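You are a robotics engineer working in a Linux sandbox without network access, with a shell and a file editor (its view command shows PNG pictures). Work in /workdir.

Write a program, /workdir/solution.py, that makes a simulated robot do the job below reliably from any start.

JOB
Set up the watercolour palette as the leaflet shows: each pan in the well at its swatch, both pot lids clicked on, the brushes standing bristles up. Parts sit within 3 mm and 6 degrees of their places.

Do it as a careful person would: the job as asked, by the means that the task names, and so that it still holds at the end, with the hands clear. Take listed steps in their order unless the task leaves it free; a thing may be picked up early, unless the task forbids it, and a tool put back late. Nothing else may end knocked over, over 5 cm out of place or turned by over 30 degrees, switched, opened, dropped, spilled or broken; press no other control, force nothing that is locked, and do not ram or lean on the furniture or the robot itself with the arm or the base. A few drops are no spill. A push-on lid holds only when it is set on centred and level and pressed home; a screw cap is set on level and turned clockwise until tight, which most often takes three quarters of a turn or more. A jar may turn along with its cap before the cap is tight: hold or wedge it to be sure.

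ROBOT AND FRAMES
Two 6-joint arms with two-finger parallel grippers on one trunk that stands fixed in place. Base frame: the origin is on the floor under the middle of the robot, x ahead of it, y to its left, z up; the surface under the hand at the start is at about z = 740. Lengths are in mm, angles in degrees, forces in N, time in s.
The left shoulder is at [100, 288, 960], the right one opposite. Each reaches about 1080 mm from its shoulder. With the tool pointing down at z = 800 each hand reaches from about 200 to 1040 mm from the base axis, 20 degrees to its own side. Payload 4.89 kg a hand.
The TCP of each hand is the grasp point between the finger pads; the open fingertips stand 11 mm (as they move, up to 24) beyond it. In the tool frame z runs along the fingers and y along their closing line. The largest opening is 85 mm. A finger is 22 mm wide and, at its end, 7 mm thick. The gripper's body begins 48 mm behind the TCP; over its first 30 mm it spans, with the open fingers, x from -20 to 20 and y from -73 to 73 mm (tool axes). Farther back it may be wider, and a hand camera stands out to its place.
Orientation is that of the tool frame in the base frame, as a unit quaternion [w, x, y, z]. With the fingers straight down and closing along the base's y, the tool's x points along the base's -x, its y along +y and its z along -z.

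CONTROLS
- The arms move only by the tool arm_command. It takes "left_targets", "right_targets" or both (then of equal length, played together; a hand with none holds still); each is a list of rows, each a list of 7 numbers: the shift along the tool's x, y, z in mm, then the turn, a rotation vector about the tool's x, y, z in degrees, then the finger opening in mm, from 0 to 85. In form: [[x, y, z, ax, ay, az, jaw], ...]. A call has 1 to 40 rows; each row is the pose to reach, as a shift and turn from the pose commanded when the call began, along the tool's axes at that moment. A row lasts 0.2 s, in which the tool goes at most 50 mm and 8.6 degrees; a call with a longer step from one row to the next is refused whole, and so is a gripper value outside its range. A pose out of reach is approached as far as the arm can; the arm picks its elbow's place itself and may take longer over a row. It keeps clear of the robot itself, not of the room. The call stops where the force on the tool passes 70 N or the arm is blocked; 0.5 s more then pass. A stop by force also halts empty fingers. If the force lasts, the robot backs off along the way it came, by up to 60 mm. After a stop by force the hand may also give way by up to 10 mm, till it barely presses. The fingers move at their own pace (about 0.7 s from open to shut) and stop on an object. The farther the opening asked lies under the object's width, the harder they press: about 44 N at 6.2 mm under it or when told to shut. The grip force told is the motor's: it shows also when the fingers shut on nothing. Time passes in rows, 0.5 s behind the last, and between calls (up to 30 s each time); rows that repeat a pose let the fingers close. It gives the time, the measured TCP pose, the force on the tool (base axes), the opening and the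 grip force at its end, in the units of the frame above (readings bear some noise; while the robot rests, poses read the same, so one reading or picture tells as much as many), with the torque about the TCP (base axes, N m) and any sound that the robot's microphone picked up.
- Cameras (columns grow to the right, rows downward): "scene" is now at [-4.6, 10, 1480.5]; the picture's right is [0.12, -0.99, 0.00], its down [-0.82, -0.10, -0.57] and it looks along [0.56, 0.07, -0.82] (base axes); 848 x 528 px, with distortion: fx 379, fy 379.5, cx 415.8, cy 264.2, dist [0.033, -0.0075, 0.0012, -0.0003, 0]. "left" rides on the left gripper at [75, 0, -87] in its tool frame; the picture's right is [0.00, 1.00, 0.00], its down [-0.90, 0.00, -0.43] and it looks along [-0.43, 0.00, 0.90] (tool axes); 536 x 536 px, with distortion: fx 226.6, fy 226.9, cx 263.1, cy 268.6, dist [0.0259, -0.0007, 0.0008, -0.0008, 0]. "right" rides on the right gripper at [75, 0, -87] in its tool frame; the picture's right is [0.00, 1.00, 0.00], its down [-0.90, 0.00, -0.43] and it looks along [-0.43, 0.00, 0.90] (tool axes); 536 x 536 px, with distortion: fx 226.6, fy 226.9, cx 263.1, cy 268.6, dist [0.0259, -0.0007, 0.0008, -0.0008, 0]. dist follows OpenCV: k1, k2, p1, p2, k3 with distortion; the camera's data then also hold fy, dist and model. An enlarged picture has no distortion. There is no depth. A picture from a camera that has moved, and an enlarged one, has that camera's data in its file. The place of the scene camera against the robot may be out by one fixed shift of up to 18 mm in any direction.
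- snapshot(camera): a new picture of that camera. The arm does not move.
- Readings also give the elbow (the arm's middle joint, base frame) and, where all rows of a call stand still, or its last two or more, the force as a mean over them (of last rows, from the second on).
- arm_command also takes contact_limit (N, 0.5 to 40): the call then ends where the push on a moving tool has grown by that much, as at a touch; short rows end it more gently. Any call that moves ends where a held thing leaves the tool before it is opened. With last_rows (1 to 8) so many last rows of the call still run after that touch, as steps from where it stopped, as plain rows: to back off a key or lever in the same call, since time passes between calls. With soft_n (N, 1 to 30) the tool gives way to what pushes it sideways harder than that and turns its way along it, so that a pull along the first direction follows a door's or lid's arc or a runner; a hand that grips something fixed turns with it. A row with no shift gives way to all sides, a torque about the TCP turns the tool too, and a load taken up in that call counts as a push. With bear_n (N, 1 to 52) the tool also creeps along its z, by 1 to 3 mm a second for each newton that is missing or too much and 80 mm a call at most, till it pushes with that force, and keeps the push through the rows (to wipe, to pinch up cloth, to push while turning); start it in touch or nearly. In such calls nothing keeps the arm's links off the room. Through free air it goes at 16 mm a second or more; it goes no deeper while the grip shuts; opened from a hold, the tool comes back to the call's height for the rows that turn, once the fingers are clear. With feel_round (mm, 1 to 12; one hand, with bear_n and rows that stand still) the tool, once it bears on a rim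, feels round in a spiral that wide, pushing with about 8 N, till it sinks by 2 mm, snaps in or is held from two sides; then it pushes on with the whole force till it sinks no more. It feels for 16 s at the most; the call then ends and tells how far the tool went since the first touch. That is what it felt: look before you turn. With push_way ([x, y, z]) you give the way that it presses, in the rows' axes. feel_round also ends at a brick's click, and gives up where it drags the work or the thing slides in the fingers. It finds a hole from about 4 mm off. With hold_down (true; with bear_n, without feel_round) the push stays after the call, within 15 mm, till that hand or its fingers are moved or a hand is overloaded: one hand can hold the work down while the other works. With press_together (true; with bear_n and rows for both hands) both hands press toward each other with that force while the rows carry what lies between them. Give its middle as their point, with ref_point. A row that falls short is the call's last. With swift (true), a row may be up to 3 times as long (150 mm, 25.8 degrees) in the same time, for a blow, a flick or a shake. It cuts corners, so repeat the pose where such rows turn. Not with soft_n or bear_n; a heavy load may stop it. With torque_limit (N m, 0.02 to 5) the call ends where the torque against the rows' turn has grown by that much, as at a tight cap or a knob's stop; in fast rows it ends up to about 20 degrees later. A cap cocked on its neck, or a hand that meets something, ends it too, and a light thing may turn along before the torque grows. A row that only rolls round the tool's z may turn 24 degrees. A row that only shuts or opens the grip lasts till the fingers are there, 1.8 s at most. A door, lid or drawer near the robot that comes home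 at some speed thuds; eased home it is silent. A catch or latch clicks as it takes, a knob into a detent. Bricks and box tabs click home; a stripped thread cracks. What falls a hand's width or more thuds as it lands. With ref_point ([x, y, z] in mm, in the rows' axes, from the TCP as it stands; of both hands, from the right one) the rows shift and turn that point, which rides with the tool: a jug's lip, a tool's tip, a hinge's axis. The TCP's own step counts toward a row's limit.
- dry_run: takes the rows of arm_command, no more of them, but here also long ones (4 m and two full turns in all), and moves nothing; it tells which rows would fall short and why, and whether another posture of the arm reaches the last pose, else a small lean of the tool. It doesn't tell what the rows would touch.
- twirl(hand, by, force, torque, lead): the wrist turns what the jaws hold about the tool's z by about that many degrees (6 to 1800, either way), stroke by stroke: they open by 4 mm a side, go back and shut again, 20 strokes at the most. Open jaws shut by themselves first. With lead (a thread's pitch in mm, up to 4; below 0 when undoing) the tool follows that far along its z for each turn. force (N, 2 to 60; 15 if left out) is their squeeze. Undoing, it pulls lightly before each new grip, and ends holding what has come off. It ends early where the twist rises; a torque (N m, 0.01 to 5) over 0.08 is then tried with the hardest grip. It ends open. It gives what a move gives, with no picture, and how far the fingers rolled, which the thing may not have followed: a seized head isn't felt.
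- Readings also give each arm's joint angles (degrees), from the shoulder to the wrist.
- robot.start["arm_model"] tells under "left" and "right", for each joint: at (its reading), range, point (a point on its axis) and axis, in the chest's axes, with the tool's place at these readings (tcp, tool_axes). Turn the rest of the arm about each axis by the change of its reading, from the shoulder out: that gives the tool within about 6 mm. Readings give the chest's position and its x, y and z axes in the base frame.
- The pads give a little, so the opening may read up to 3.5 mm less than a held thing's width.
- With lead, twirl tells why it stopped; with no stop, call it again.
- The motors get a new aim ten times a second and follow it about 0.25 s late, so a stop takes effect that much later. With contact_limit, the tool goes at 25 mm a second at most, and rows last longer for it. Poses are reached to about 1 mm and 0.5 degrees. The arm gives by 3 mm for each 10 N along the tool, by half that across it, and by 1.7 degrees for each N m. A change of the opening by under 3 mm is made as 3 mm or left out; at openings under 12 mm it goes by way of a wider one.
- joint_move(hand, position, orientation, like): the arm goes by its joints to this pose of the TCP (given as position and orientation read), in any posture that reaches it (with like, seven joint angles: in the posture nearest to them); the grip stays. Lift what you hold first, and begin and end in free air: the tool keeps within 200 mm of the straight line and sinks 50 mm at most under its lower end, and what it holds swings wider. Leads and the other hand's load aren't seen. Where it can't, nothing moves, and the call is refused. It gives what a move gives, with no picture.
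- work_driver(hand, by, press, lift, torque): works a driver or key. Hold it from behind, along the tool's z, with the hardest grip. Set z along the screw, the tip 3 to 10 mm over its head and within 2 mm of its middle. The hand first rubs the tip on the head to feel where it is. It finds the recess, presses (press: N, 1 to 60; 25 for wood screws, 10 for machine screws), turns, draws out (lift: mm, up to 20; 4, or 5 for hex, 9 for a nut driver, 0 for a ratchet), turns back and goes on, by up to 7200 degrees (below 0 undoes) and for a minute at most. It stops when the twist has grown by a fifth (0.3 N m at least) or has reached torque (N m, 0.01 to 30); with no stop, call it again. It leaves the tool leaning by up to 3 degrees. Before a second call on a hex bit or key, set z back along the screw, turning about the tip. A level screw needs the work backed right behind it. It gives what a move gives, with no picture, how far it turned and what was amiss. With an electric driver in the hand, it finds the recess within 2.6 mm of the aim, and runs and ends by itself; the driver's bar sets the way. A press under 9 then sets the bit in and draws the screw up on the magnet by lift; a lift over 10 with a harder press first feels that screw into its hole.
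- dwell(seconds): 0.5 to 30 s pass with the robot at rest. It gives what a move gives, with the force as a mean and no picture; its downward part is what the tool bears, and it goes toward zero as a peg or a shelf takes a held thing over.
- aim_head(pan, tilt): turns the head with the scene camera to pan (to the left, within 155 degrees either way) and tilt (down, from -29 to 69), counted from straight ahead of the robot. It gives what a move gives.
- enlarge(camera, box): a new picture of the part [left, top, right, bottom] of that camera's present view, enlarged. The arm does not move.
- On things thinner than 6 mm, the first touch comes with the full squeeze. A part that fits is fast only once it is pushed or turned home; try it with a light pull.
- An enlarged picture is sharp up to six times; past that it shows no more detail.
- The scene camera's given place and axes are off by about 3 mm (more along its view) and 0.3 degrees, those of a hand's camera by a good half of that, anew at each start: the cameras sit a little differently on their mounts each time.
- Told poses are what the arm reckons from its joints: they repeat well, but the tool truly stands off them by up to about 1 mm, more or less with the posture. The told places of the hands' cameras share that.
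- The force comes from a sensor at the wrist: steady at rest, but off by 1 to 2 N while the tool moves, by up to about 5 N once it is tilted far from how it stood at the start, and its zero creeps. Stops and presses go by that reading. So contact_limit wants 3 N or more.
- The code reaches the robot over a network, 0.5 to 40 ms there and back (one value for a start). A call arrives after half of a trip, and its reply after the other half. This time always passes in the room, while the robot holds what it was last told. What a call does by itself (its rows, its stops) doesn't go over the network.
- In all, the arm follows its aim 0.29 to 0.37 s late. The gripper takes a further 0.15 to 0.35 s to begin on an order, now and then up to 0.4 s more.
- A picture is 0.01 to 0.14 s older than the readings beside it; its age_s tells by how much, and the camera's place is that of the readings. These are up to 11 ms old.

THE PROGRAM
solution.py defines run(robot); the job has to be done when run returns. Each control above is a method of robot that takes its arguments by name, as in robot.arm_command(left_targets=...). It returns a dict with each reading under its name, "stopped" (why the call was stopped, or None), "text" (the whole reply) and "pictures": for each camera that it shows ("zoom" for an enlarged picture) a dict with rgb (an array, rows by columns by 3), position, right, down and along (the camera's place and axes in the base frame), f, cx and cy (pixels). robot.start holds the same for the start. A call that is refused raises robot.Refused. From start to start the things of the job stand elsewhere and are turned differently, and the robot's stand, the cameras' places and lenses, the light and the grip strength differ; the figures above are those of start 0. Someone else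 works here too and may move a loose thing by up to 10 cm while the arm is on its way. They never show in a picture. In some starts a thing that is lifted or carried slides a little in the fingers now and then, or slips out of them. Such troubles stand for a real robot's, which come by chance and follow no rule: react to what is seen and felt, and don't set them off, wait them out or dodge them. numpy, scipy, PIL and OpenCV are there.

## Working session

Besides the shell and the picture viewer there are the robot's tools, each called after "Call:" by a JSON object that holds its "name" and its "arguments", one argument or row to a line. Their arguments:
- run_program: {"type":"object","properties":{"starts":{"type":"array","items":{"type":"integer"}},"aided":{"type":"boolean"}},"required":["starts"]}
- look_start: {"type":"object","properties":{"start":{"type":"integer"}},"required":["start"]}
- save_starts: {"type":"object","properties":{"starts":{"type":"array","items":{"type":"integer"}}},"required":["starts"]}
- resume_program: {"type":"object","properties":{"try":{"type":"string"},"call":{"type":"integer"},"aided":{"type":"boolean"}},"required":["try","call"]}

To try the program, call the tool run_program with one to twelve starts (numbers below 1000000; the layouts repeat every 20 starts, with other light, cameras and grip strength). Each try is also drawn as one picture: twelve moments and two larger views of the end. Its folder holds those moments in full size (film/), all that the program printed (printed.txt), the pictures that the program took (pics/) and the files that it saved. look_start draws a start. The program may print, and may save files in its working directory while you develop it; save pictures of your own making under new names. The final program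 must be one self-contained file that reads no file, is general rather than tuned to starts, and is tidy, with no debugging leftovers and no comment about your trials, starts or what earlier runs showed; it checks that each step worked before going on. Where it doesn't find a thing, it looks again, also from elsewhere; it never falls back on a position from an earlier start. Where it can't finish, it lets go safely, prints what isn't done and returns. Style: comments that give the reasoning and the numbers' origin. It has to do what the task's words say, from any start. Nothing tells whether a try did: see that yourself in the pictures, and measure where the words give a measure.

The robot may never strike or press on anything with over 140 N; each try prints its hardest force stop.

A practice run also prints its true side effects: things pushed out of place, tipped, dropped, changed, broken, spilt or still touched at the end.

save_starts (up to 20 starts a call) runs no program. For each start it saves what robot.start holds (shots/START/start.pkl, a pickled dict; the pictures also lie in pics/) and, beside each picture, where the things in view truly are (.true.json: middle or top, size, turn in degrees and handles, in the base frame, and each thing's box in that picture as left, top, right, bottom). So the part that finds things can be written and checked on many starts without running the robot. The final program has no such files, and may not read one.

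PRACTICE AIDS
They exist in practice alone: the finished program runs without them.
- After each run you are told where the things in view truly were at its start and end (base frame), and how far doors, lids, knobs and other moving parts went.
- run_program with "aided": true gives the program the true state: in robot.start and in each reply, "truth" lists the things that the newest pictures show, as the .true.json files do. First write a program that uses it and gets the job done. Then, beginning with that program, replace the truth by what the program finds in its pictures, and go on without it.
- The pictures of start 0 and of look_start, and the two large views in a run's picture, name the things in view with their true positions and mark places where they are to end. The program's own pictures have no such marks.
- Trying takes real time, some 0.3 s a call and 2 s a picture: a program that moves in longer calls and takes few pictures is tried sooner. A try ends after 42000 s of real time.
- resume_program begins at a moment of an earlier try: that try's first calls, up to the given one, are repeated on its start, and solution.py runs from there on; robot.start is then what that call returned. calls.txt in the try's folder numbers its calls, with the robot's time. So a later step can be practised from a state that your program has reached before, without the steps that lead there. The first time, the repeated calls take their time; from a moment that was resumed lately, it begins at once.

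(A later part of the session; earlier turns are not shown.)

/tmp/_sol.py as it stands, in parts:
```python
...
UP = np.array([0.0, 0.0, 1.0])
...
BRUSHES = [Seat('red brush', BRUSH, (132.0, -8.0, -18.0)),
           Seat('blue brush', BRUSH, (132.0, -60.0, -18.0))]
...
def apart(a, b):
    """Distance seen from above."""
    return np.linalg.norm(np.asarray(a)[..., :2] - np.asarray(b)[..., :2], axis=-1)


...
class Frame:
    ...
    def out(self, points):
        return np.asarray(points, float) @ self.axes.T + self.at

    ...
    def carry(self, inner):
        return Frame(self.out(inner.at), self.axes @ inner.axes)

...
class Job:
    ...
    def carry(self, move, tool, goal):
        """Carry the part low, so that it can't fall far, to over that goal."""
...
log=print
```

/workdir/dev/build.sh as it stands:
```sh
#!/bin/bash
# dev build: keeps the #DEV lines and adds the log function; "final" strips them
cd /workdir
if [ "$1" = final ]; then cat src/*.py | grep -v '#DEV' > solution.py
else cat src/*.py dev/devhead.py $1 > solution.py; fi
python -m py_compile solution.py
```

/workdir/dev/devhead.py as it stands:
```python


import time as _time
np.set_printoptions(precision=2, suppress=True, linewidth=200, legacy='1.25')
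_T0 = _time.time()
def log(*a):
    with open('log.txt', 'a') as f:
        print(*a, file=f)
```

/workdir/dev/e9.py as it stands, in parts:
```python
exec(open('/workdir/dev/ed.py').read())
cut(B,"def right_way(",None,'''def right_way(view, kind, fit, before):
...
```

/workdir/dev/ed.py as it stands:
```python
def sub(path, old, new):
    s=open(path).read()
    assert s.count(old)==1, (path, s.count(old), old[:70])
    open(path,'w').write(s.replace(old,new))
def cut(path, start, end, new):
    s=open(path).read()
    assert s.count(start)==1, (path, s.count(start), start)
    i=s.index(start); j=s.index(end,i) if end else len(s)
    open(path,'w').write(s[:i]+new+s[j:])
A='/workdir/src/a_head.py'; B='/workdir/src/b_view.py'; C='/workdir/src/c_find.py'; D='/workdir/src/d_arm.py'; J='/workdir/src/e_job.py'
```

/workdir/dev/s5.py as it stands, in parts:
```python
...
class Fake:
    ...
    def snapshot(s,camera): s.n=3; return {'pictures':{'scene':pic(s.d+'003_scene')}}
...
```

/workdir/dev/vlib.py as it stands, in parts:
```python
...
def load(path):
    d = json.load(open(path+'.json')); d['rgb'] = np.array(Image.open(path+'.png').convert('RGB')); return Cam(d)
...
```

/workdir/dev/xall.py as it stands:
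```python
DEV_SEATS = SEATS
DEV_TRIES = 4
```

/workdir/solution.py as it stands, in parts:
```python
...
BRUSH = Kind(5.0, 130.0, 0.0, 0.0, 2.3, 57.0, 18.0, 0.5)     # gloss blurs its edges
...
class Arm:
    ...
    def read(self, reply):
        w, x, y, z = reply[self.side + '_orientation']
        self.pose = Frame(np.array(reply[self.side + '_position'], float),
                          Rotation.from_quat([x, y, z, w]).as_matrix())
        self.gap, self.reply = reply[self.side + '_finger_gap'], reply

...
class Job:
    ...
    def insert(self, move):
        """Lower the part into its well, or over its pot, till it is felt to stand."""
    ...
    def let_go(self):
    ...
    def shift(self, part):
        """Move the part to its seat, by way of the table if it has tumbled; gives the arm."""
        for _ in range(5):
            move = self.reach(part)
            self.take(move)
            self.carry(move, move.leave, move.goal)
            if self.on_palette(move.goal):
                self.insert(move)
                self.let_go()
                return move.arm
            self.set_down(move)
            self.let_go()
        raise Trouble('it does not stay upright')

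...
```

View /workdir/v/a.png

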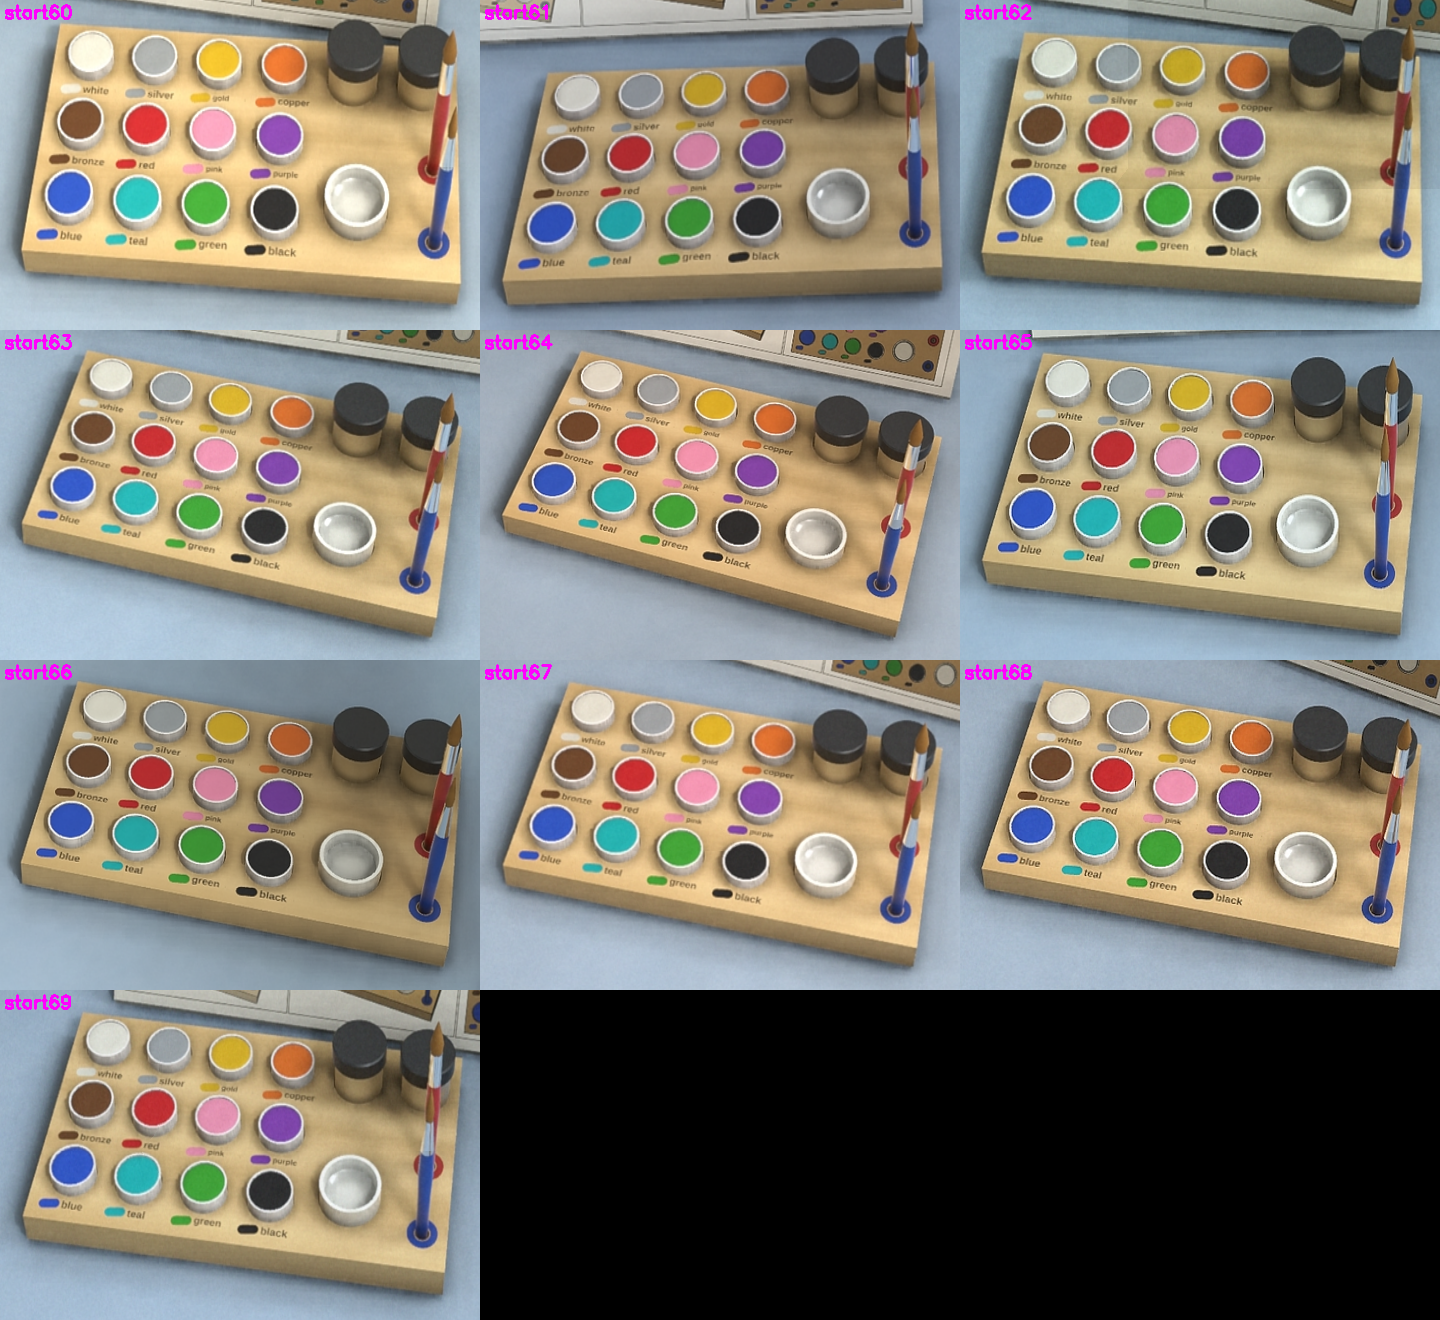

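```bash
cd /workdir && for s in 0 1 2 3 4 5 6 7 8 9; do echo "## 6$s"; awk '/^== red brush/{p=1} p' runs/041_start6$s/log.txt | grep "^==\|check\|lowered\|^plan" | cut -c1-135 | sed 's/from.*//'; done | head -230
```

```text
## 60
== red brush 531.2 791
plan right lean -25 yaw [24. 24.] cost 0.58 
  lowered [0.19 0.25 2.05] [ 0.48 -0.01  2.05] [-0.1, 0.2, -0.3]
  check [-0.21 -0.01  0.  ] [ 1.34 -6.15  0.55 81.  ]
== blue brush 531.2 837
plan right lean -25 yaw [12. 24.] cost 0.63 
  lowered [-0.05  0.4   2.74] [0.06 0.49 2.04] [-0.3, 0.0, -0.5]
  check [-0.07 -0.02 -0.  ] [  0.22 -26.17   0.6   81.  ]
== red brush 531.2 884
plan right lean -25 yaw [24.] cost 0.68 
  check [-0.23 -0.07 -0.  ] [ 3.2  77.    0.55 81.  ]
plan left lean -25 yaw [-120. -120.] cost 1.14 
  lowered [-1.03 -0.28  1.29] [ 0.4  -0.07  0.52] [-0.4, -0.9, -0.6]
  check [-0.19 -0.23  0.  ] [  0.17 168.82   0.91  81.  ]
== blue brush 682.3 936
plan right lean -25 yaw [24.] cost 0.65 
  check [-0.14 -0.06 -0.  ] [ 0.33 -2.54  0.63 81.  ]
## 61
== red brush 460.2 800
plan right lean -25 yaw [12. 12.] cost 0.71 
  lowered [-0.08  0.2  -0.29] [-0.38  0.4   0.51] [0.8, -1.3, 0.1]
  check [0.22 0.05 0.  ] [  1.7  159.41   0.68  81.  ]
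== outer lid 460.2 846
plan left lean 0 yaw [-48.] cost 1.5 
  check [0.16 0.41 0.67] [  0.05 107.25   0.92  98.  ]
== blue brush 630.6 862
plan right lean -25 yaw [12. 12.] cost 0.74 
  lowered [-0.15 -0.35  1.87] [-0.16  0.02  1.08] [1.2, -2.1, 0.2]
  check [ 0.24  0.06 -0.  ] [  0.37 -84.08   0.7   81.  ]
== red brush 630.6 909
plan right lean -25 yaw [24.] cost 0.82 
  check [0.24 0.11 0.  ] [  0.07 -86.1    0.66  81.  ]
## 62
== red brush 372.9 768
plan right lean -25 yaw [24. 24.] cost 0.65 
  lowered [ 0.   -0.23  1.69] [0.6  0.63 2.  ] [-1.2, 0.8, 0.6]
  check [-0.14 -0.01 -0.  ] [  0.82 -55.39   0.82  81.  ]
== blue brush 372.9 817
plan right lean -25 yaw [24. 24.] cost 0.64 
  lowered [0.48 0.73 0.63] [0.37 0.45 0.4 ] [-1.9, 0.5, -0.2]
  check [ 0.01  0.05 -0.  ] [ 0.16  6.51  0.94 81.  ]
== red brush 372.9 860
plan right lean -25 yaw [24.] cost 0.73 
  check [-0.09  0.02 -0.  ] [  0.61 -52.41   0.79  81.  ]
## 63
== red brush 590.5 815
plan right lean -25 yaw [24. 24.] cost 0.64 
  lowered [-0.3   0.5   1.98] [-0.2   0.1   1.98] [0.3, -1.0, -0.9]
  check [0.25 0.11 0.  ] [ 0.68 78.32  0.65 81.  ]
== blue brush 590.5 863
plan right lean -25 yaw [24. 24.] cost 0.66 
  lowered [-0.21  0.23  1.44] [-0.01 -0.17  1.44] [1.0, -1.2, -1.0]
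  check [ 0.19  0.09 -0.  ] [   0.38 -143.19    0.73   81.  ]
== red brush 590.5 910
plan right lean -25 yaw [24.] cost 0.75 
  check [0.16 0.06 0.  ] [   0.3  -148.14    0.67   81.  ]
## 64
== red brush 400.9 748
plan right lean -25 yaw [12. 24.] cost 0.6 
  lowered [ 0.24 -0.04  1.57] [-0.1   0.9   1.77] [0.8, -1.5, 0.1]
  check [ 0.08  0.03 -0.  ] [  0.44 -93.45   0.67  81.  ]
== blue brush 400.9 796
plan right lean -25 yaw [12. 12.] cost 0.64 
  lowered [-0.51  0.14  3.54] [-0.08  0.12  2.65] [1.2, -1.1, -0.4]
  check [ 0.06  0.07 -0.  ] [   0.19 -118.89    0.84   81.  ]
== red brush 400.9 839
plan right lean -25 yaw [24.] cost 0.67 
  check [0.1  0.04 0.  ] [  0.4  -96.87   0.7   81.  ]
## 65
== red brush 576.9 811
plan left lean -25 yaw [-36. -24.] cost 0.67 
  lowered [ 0.44 -0.17  2.69] [ 0.05 -0.13  1.59] [0.0, -0.7, 0.2]
  check [-0.02  0.07 -0.  ] [  0.19 -13.82   0.9   81.  ]
== outer lid 610.7 857
plan left lean 0 yaw [60.] cost 1.4 
  check [-1.   -0.46  0.48] [ 0.26 36.56  0.89 98.  ]
== blue brush 621.7 871
plan right lean -25 yaw [24. 24.] cost 0.68 
  lowered [-0.34  0.03  1.57] [-0.27  0.09  0.78] [-0.6, 1.3, 1.0]
  check [ 0.07  0.07 -0.  ] [  3.23 -70.76   0.86  81.  ]
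plan left lean -25 yaw [-27. -24.] cost 0.69 
  lowered [0.56 0.12 1.34] [0.23 0.41 0.55] [0.3, -0.3, 0.1]
  check [ 0.19 -0.06 -0.  ] [ 0.32 20.89  0.9  81.  ]
== outer lid 686.2 941
plan left lean 0 yaw [60.] cost 1.4 
  check [-1.01 -0.44  0.5 ] [ 0.24 16.86  0.9  97.  ]
== red brush 697.5 956
plan left lean -25 yaw [-24.] cost 0.71 
  check [-0.05  0.08 -0.  ] [ 0.19 -7.29  0.93 81.  ]
## 66
== red brush 388.9 794
plan right lean -25 yaw [12. 12.] cost 0.71 
  lowered [0.16 0.9  0.95] [0.36 0.09 1.04] [0.8, -0.3, 0.7]
  check [0.25 0.07 0.  ] [  4.32 128.26   0.72  81.  ]
plan right lean -25 yaw [21. 24.] cost 0.76 
  lowered [ 0.78 -0.45 -0.23] [ 0.41  0.53 -0.23] [0.2, 0.1, -1.3]
  check [0.39 0.17 0.  ] [  0.06 -25.93   0.71  81.  ]
== blue brush 388.9 889
plan right lean -25 yaw [12. 12.] cost 0.72 
  lowered [-0.22  0.49  0.99] [0.24 0.1  0.99] [0.1, -0.9, 0.5]
  check [-0.26 -0.06  0.  ] [  0.47 -34.41   0.78  81.  ]
== red brush 388.9 935
plan right lean -25 yaw [24.] cost 0.76 
  check [-0.22 -0.15  0.  ] [ 0.21 20.64  0.93 81.  ]
## 67
== red brush 597.3 847
plan right lean -25 yaw [24. 24.] cost 0.66 
  lowered [-0.34  0.07  1.57] [-0.42  0.48  1.67] [-2.2, 0.9, 0.3]
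  check [0.06 0.05 0.  ] [ 1.87 86.62  0.58 81.  ]
plan left lean -25 yaw [-26. -24.] cost 0.71 
  lowered [0.19 0.28 0.8 ] [0.3  0.4  0.31] [0.1, 2.0, 0.7]
  check [-0.19  0.11 -0.  ] [   2.41 -128.56    0.66   81.  ]
plan left lean -25 yaw [-26. -24.] cost 0.7 
  lowered [-0.04 -0.48  2.03] [ 0.27 -0.18  1.14] [-0.1, 1.7, 0.6]
  check [-0.1   0.09 -0.  ] [  0.19 -41.82   0.66  81.  ]
== blue brush 708.9 974
plan right lean -25 yaw [24. 24.] cost 0.68 
  lowered [-0.07  0.25  8.08] [-0.52  1.06 18.39] [-2.3, -0.1, 0.7]
  check [ 0.18  0.08 -0.  ] [  1.6  -47.48   0.77  81.  ]
== red brush 708.9 1013
plan left lean -25 yaw [-24.] cost 0.69 
  check [-0.09  0.08 -0.  ] [  0.22 -56.35   0.68  81.  ]
## 68
== red brush 396.9 829
plan right lean -25 yaw [24. 24.] cost 0.63 
  lowered [-0.1   0.45  1.38] [ 0.02 -0.11  1.37] [0.7, 1.2, -1.2]
  check [0.09 0.13 0.  ] [  2.44 130.05   0.7   81.  ]
plan right lean -25 yaw [26. 24.] cost 0.73 
  lowered [0.13 0.09 0.  ] [0.09 0.18 0.01] [0.9, 0.6, -1.3]
  check [-0.26 -0.07 -0.  ] [  0.8  -17.04   0.73  81.  ]
== blue brush 396.9 914
plan right lean -25 yaw [24. 24.] cost 0.64 
  lowered [-0.23  0.51  1.77] [-0.12  0.81  1.77] [0.9, 0.7, -1.3]
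  check [ 0.23  0.18 -0.  ] [  2.36 -65.82   0.87  81.  ]
plan right lean -25 yaw [24. 24.] cost 0.69 
  lowered [-0.14  0.69 -0.02] [0.35 0.29 0.08] [0.4, 1.0, -1.1]
  check [ 0.02  0.02 -0.  ] [  0.3  -22.06   0.76  81.  ]
== red brush 396.9 992
plan right lean -25 yaw [24.] cost 0.71 
  check [-0.23 -0.08 -0.  ] [  0.3  -12.21   0.67  81.  ]
## 69
== red brush 388.2 804
plan right lean -25 yaw [24. 24.] cost 0.68 
  lowered [-0.64 -0.76  2.09] [-0.75 -0.36  2.19] [0.4, -0.3, -0.1]
  check [-0.23 -0.08 -0.  ] [  0.7  179.27   0.73  81.  ]
== outer lid 388.2 854
plan right lean 0 yaw [48.] cost 1.38 
  check [-0.42 -0.58  0.57] [ 0.23 98.08  0.86 98.  ]
== blue brush 388.2 873
plan right lean -25 yaw [24. 24.] cost 0.71 
  lowered [ 0.05 -0.03  1.28] [-0.25  0.27  1.48] [0.6, -0.6, -0.3]
  check [-0.02  0.02 -0.  ] [  0.26 176.95   0.87  81.  ]
== outer lid 388.2 925
plan right lean 0 yaw [48.] cost 1.38 
  check [-0.47 -0.57  0.51] [ 0.26 85.87  0.84 97.  ]
== red brush 388.2 939
plan left lean -25 yaw [-24.] cost 0.74 
  check [ 0.02  0.01 -0.  ] [  0.23 168.09   0.78  81.  ]
```

```bash
cd /workdir && awk '/^== red pan/{p=1} /^== pink pan/{p=0} p' runs/041_start67/log.txt | grep -v "route" | cut -c1-170
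```

```text
== red pan 193.4 272
plan left lean 0 yaw [ 12. -48.] cost 1.18 from [606. 444. 740.] 0 0 to [632.17 259.3  757.5 ]
  rim 1.05
  located [606.71 443.91 740.75] off [ 0.71 -0.09  0.75] [  0.44   0.94 164.  ]
  down [ 0.39 -0.41  0.15] None
  gripped 32.8 33.9 [-0.5, 0.1, 0.5]
  held [ 0.47 -0.14 29.26] moved [-0.17 -0.03 -0.6 ] [  0.69   0.87 142.  ]
  palette [632.84 185.07 762.16] [-86.71   0.06   0.93 308.  ]
  REPLY 209.7 None stopped in row 2 (left hand): the held thing left the tool; the commanded pose is now the measured one [632.7 258.9 804.3] 21.4
TROUBLE the left arm was stopped: stopped in row 2 (left hand): the held thing left the tool; the commanded pose is now the measured one
survey palette [632.6  185.1  762.09] -86.65 0.97 leaflet [790.09 214.45 740.01] block [ 490.77 -100.89  766.99] 0.85
cost [0.08 0.13 0.11 0.15 0.16 0.14 0.15 0.15 0.2  0.14 0.15]
== red pan 217.6 306
plan left lean 0 yaw [-48.] cost 1.27 from [632.27 259.21 757.5 ] 0 0 to None
  palette [633.05 185.14 762.26] [-86.7    0.05   0.93 326.  ]
  rim 0.68
  check [-0.5  -0.09  0.31] [  0.71  99.82   0.85 128.  ]
survey palette [632.57 185.09 762.1 ] -86.66 0.98 leaflet [790.08 214.57 740.01] block [ 490.8  -100.82  766.99] 0.87
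cost [0.08 0.14 0.11 0.15 0.16 0.14 0.15 0.16 0.19 0.13 0.14]
```

```bash
cd /workdir && python - <<'E'
import json
for t in json.load(open('shots/0/pics/000_scene.true.json'))['things']:
    if 'brush' in t['name'] or 'palette' in t['name']: print(t)
E
cat > dev/xbrush.py <<'E'

# brushes only; each is seated three times, and the true state is logged beside the measure
_due, _measure, _sits = Job.due, Job.measure, Job.sits
Job.due = lambda self, seat: seat in BRUSHES and _due(self, seat)
_n = {}
def _true(self, seat):
    things = self.robot.snapshot(camera='scene').get('truth') or []
    things = things['things'] if isinstance(things, dict) else things
    return [(t['name'], t.get('centre'), t.get('tilt'), t.get('top')) for t in things if 'brush' in t['name'] and apart(t['centre'], self.palette.out(seat.place)) < 20]
def _m(self, arm, seat, fallen=False):
    pose = _measure(self, arm, seat, fallen)
    if pose:
        log('  MID', self.palette.carry(pose).out(65 * UP), 'seat', self.palette.out(seat.place), 'tilt', round(pose.tilt, 2), _true(self, seat))
        self.robot.dwell(seconds=3)
        again = _measure(self, arm, seat, fallen)
        if again: log('  MID2', self.palette.carry(again).out(65 * UP), 'tilt', round(again.tilt, 2), _true(self, seat))
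    _n[seat] = _n.get(seat, 0) + 1
    return pose
Job.measure = _m
Job.sits = lambda self, seat, pose, high=2.5: _sits(self, seat, pose, high) and _n[seat] >= 3
E
dev/build.sh "dev/xall.py dev/xbrush.py"
```

```text
{'name': 'wooden palette', 'centre': [594.0, 126.0, 751.0], 'size': [300.0, 172.0, 22.0], 'yaw': -85.0, 'tilt': 0, 'foot_top_z': [740.0, 762.0], 'box': [333, 197, 459, 259]}
```

Call:
{"name": "run_program", "arguments": {
  "starts": [60,67,68],
  "aided": true
}}

```text
start 60: the program ran to its end; ended at 262 s after 187 calls; force stops 0; side effects: none; picture: runs/042_start60/film.png
truly, at the start (base frame, mm): wooden palette middle [594.0, 126.0, 751.0], turned -85.0 degrees; deep white pan middle [379.0, 334.0, 746.0], turned 24.0 degrees; deep silver pan middle [440.0, 198.0, 746.0], turned -91.0 degrees; deep gold pan middle [442.0, 349.0, 746.0], turned -179.0 degrees; deep copper pan middle [641.0, 349.0, 746.0], turned -64.0 degrees; deep bronze pan middle [455.0, 118.0, 746.0], turned -148.0 degrees; deep red pan middle [405.0, 473.0, 746.0], turned 173.0 degrees; deep pink pan middle [444.0, 292.0, 746.0], turned -66.0 degrees; deep purple pan middle [563.0, 369.0, 746.0], turned 27.0 degrees; deep blue pan middle [371.0, 114.0, 746.0], turned -92.0 degrees; deep teal pan middle [495.0, 354.0, 746.0], turned -78.0 degrees; deep green pan middle [437.0, 415.0, 746.0], turned 167.0 degrees; deep black pan middle [561.0, 461.0, 746.0], turned -6.0 degrees; steel water pot middle [667.0, -95.0, 757.0], turned -68.0 degrees; steel water pot middle [447.0, -9.0, 757.0], turned -67.0 degrees; mixing dish middle [371.0, 235.0, 748.0], turned 149.0 degrees
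truly, at the end (base frame, mm): wooden palette middle [594.0, 126.0, 751.0], turned -85.0 degrees; deep white pan middle [379.0, 334.0, 746.0], turned 24.0 degrees; deep silver pan middle [440.0, 198.0, 746.0], turned -91.0 degrees; deep gold pan middle [442.0, 349.0, 746.0], turned -179.0 degrees; deep copper pan middle [641.0, 349.0, 746.0], turned -64.0 degrees; deep bronze pan middle [455.0, 118.0, 746.0], turned -148.0 degrees; deep red pan middle [405.0, 473.0, 746.0], turned 173.0 degrees; deep pink pan middle [444.0, 292.0, 746.0], turned -66.0 degrees; deep purple pan middle [563.0, 369.0, 746.0], turned 27.0 degrees; deep blue pan middle [371.0, 114.0, 746.0], turned -92.0 degrees; deep teal pan middle [495.0, 354.0, 746.0], turned -78.0 degrees; deep green pan middle [437.0, 415.0, 746.0], turned 167.0 degrees; deep black pan middle [561.0, 461.0, 746.0], turned -6.0 degrees; steel water pot middle [667.0, -95.0, 757.0], turned -68.0 degrees; steel water pot middle [447.0, -9.0, 757.0], turned -67.0 degrees; mixing dish middle [371.0, 235.0, 748.0], turned 149.0 degrees
Not done: white pan, silver pan, gold pan, copper pan, bronze pan, red pan, pink pan, purple pan, blue pan, teal pan, green pan, black pan, dish, inner pot, outer pot, inner lid, outer lid.

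start 67: the program ran to its end; ended at 270 s after 184 calls; force stops 0; side effects: none; picture: runs/042_start67/film.png
truly, at the start (base frame, mm): wooden palette middle [634.0, 184.0, 751.0], turned -87.0 degrees; deep white pan middle [609.0, 518.0, 746.0], turned -151.0 degrees; deep silver pan middle [496.0, 296.0, 746.0], turned -115.0 degrees; deep gold pan middle [502.0, 414.0, 746.0], turned -108.0 degrees; deep copper pan middle [738.0, 396.0, 746.0], turned 109.0 degrees; deep bronze pan middle [501.0, 10.0, 746.0], turned 141.0 degrees; deep red pan middle [608.0, 444.0, 746.0], turned -91.0 degrees; deep pink pan middle [421.0, 313.0, 746.0], turned -40.0 degrees; deep purple pan middle [639.0, 378.0, 746.0], turned -87.0 degrees; deep blue pan middle [498.0, 72.0, 746.0], turned 101.0 degrees; deep teal pan middle [556.0, 396.0, 746.0], turned -96.0 degrees; deep green pan middle [536.0, 562.0, 746.0], turned -64.0 degrees; deep black pan middle [701.0, 492.0, 746.0], turned 160.0 degrees; steel water pot middle [703.0, -37.0, 757.0], turned -52.0 degrees; steel water pot middle [623.0, -38.0, 757.0], turned -98.0 degrees; mixing dish middle [465.0, 207.0, 748.0], turned 23.0 degrees
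truly, at the end (base frame, mm): wooden palette middle [634.0, 185.0, 751.0], turned -87.0 degrees; deep white pan middle [609.0, 518.0, 746.0], turned -151.0 degrees; deep silver pan middle [496.0, 296.0, 746.0], turned -115.0 degrees; deep gold pan middle [502.0, 414.0, 746.0], turned -108.0 degrees; deep copper pan middle [738.0, 396.0, 746.0], turned 109.0 degrees; deep bronze pan middle [501.0, 10.0, 746.0], turned 141.0 degrees; deep red pan middle [608.0, 444.0, 746.0], turned -91.0 degrees; deep pink pan middle [421.0, 313.0, 746.0], turned -40.0 degrees; deep purple pan middle [639.0, 378.0, 746.0], turned -87.0 degrees; deep blue pan middle [498.0, 72.0, 746.0], turned 101.0 degrees; deep teal pan middle [556.0, 396.0, 746.0], turned -96.0 degrees; deep green pan middle [536.0, 562.0, 746.0], turned -64.0 degrees; deep black pan middle [701.0, 492.0, 746.0], turned 160.0 degrees; steel water pot middle [703.0, -37.0, 757.0], turned -52.0 degrees; steel water pot middle [623.0, -38.0, 757.0], turned -98.0 degrees; mixing dish middle [465.0, 207.0, 748.0], turned 23.0 degrees
Not done: white pan, silver pan, gold pan, copper pan, bronze pan, red pan, pink pan, purple pan, blue pan, teal pan, green pan, black pan, dish, inner pot, outer pot, inner lid, outer lid.

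start 68: the program ran to its end; ended at 275 s after 192 calls; force stops 0; side effects: none; picture: runs/042_start68/film.png
truly, at the start (base frame, mm): wooden palette middle [641.0, 118.0, 751.0], turned -89.0 degrees; deep white pan middle [663.0, 403.0, 746.0], turned 18.0 degrees; deep silver pan middle [381.0, 281.0, 746.0], turned 65.0 degrees; deep gold pan middle [491.0, 410.0, 746.0], turned -104.0 degrees; deep copper pan middle [719.0, 313.0, 746.0], turned -65.0 degrees; deep bronze pan middle [496.0, 29.0, 746.0], turned 98.0 degrees; deep red pan middle [552.0, 485.0, 746.0], turned 56.0 degrees; deep pink pan middle [439.0, 156.0, 746.0], turned -96.0 degrees; deep purple pan middle [615.0, 319.0, 746.0], turned -118.0 degrees; deep blue pan middle [499.0, 113.0, 746.0], turned -33.0 degrees; deep teal pan middle [464.0, 313.0, 746.0], turned 26.0 degrees; deep green pan middle [435.0, 490.0, 746.0], turned -12.0 degrees; deep black pan middle [773.0, 436.0, 746.0], turned 8.0 degrees; steel water pot middle [708.0, -92.0, 757.0], turned -38.0 degrees; steel water pot middle [620.0, -93.0, 757.0], turned 133.0 degrees; mixing dish middle [412.0, -212.0, 748.0], turned -63.0 degrees
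truly, at the end (base frame, mm): wooden palette middle [641.0, 118.0, 751.0], turned -89.0 degrees; deep white pan middle [663.0, 403.0, 746.0], turned 18.0 degrees; deep silver pan middle [381.0, 281.0, 746.0], turned 65.0 degrees; deep gold pan middle [491.0, 410.0, 746.0], turned -104.0 degrees; deep copper pan middle [719.0, 313.0, 746.0], turned -65.0 degrees; deep bronze pan middle [496.0, 29.0, 746.0], turned 98.0 degrees; deep red pan middle [552.0, 485.0, 746.0], turned 56.0 degrees; deep pink pan middle [439.0, 156.0, 746.0], turned -96.0 degrees; deep purple pan middle [615.0, 319.0, 746.0], turned -118.0 degrees; deep blue pan middle [499.0, 113.0, 746.0], turned -33.0 degrees; deep teal pan middle [464.0, 313.0, 746.0], turned 26.0 degrees; deep green pan middle [435.0, 490.0, 746.0], turned -12.0 degrees; deep black pan middle [773.0, 436.0, 746.0], turned 8.0 degrees; steel water pot middle [708.0, -92.0, 757.0], turned -38.0 degrees; steel water pot middle [620.0, -93.0, 757.0], turned 133.0 degrees; mixing dish middle [412.0, -212.0, 748.0], turned -63.0 degrees
Not done: white pan, silver pan, gold pan, copper pan, bronze pan, red pan, pink pan, purple pan, blue pan, teal pan, green pan, black pan, dish, inner pot, outer pot, inner lid, outer lid.
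```

```bash
cd /workdir; for s in 60 67 68; do echo "## $s"; grep -h "^==\|MID\|TROUBLE" runs/042_start$s/log.txt | cut -c1-150; done
```

```text
## 60
== red brush 20.8 45
  MID [598.    -6.01 809.09] seat [597.97  -6.13 744.09] tilt 0.22 []
  MID2 [598.06  -6.16 809.06] tilt 0.13 []
  MID [598.05  -5.91 809.35] seat [598.1   -5.95 744.35] tilt 0.07 []
  MID2 [598.09  -5.82 809.34] tilt 0.07 []
  MID [597.31  -5.23 809.24] seat [598.16  -6.02 744.26] tilt 1.1 []
  MID2 [597.31  -5.22 809.33] tilt 1.14 []
== blue brush 20.8 159
  MID [545.92 -11.29 809.39] seat [546.19 -10.95 744.39] tilt 0.49 []
  MID2 [545.97 -11.25 809.32] tilt 0.45 []
  MID [545.66 -11.11 809.35] seat [546.26 -10.71 744.35] tilt 0.62 []
  MID2 [545.75 -11.11 809.34] tilt 0.62 []
  MID [546.42 -11.2  809.11] seat [546.41 -10.86 744.11] tilt 0.42 []
  MID2 [546.35 -11.22 809.21] tilt 0.4 []
== red brush 20.8 270
  MID [598.07  -5.64 809.65] seat [598.08  -5.94 744.66] tilt 0.29 []
  MID2 [598.03  -5.66 809.51] tilt 0.34 []
## 67
== red brush 20.0 44
  MID [633.66  53.26 809.13] seat [634.56  53.16 744.13] tilt 0.77 []
  MID2 [635.17  53.86 809.11] tilt 0.77 []
  MID [632.55  53.73 808.63] seat [632.46  53.56 743.63] tilt 0.04 []
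  MID2 [632.46  53.7  808.66] tilt 0.07 []
  MID [632.1   53.97 808.54] seat [632.34  53.49 743.55] tilt 0.47 []
  MID2 [632.22  53.55 808.39] tilt 0.25 []
== blue brush 144.0 166
  MID [581.48  49.1  809.38] seat [582.5   50.26 744.4 ] tilt 1.36 []
  MID2 [583.    51.15 809.35] tilt 0.81 []
  MID [580.37  51.14 808.58] seat [580.24  51.03 743.58] tilt 0.04 []
  MID2 [580.33  51.2  808.57] tilt 0.04 []
  MID [579.22  51.75 808.76] seat [580.25  51.11 743.77] tilt 1.13 []
  MID2 [581.15  50.94 808.77] tilt 0.73 []
== red brush 257.2 292
  MID [632.27  54.23 808.62] seat [632.56  53.94 743.63] tilt 0.3 []
  MID2 [632.19  54.21 808.58] tilt 0.31 []
## 68
== red brush 20.3 44
  MID [639.45 -10.03 808.67] seat [634.65 -14.19 743.98] tilt 5.58 []
  MID2 [639.45  -9.96 808.6 ] tilt 5.59 []
  MID [639.41  -9.18 808.59] seat [634.72 -14.03 743.95] tilt 5.97 []
  MID2 [639.47  -9.2  808.61] tilt 5.96 []
  MID [634.13 -14.2  809.13] seat [634.67 -14.11 744.14] tilt 0.49 []
  MID2 [634.14 -14.18 809.04] tilt 0.46 []
== blue brush 20.3 182
  MID [581.85 -14.6  809.14] seat [582.9  -14.72 744.15] tilt 0.82 []
  MID2 [581.97 -14.55 809.2 ] tilt 0.66 []
  MID [582.4  -15.24 809.07] seat [582.92 -14.83 744.08] tilt 0.61 []
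  MID2 [582.39 -15.26 809.08] tilt 0.62 []
  MID [582.23 -15.19 809.05] seat [582.99 -14.78 744.05] tilt 0.76 []
  MID2 [582.12 -15.19 809.09] tilt 0.75 []
== red brush 20.3 292
  MID [634.42 -14.24 809.03] seat [634.86 -14.   744.04] tilt 0.45 []
  MID2 [634.36 -14.26 809.06] tilt 0.45 []
```

```bash
cd /workdir && python - <<'E'
exec(open('dev/ed.py').read())
sub(J,'''                self.insert(move)
                self.let_go()
                return move.arm
''','''                self.insert(move)
                self.let_go()
                if part.kind is BRUSH:      # it rocks on its narrow foot, which would pass for a lean
                    self.robot.dwell(seconds=6)
                return move.arm
''')
sub(J,"      # it rocks on its narrow foot, which would pass for a lean","  # it rocks on its narrow foot, which would pass for a lean")
E
cp -r src dev/src_v11; dev/build.sh final; awk 'length>100{print FILENAME": "FNR}' solution.py; grep -n "log(\|DEV\|_time\|open(" solution.py; python - <<'E'
# names that are defined but never used, and used but never defined
import ast,builtins,re
src=open('/workdir/solution.py').read(); tree=ast.parse(src)
defs=[n.name for n in ast.walk(tree) if isinstance(n,(ast.FunctionDef,ast.ClassDef))]
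defs+=[t.id for n in tree.body if isinstance(n,ast.Assign) for x in n.targets for t in ast.walk(x) if isinstance(t,ast.Name)]
defs+=[(a.asname or a.name) for n in tree.body if isinstance(n,(ast.Import,ast.ImportFrom)) for a in n.names]
print('unused',[d for d in defs if len(re.findall(r'\b%s\b'%d,src))<2])
stored={n.id for n in ast.walk(tree) if isinstance(n,ast.Name) and isinstance(n.ctx,ast.Store)}|{a.arg for n in ast.walk(tree) if isinstance(n,ast.arguments) for a in n.args+n.kwonlyargs+[x for x in (n.vararg,n.kwarg) if x]}|set(defs)|set(dir(builtins))|{n.name for n in ast.walk(tree) if isinstance(n,ast.ExceptHandler)}
print('undefined',{n.id for n in ast.walk(tree) if isinstance(n,ast.Name)}-stored)
for f in ast.walk(tree):
    if isinstance(f,ast.FunctionDef):
        st={n.id for n in ast.walk(f) if isinstance(n,ast.Name) and isinstance(n.ctx,ast.Store)}
        ld={n.id for n in ast.walk(f) if isinstance(n,ast.Name) and isinstance(n.ctx,ast.Load)}
        if st-ld-{'_'}: print(f.name,st-ld-{'_'})
E
grep -n -i "start [0-9]\|trial\|earlier\|runs\b\|tried\|\btry\b" solution.py; md5sum solution.py
```

```text
270:    r, g, b = np.moveaxis(np.log(np.asarray(rgb, np.float32) + 12.0), -1, 0)
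unused []
undefined set()
1944:            try:
351702ef731fb5fa34c23e6917054982  solution.py
```

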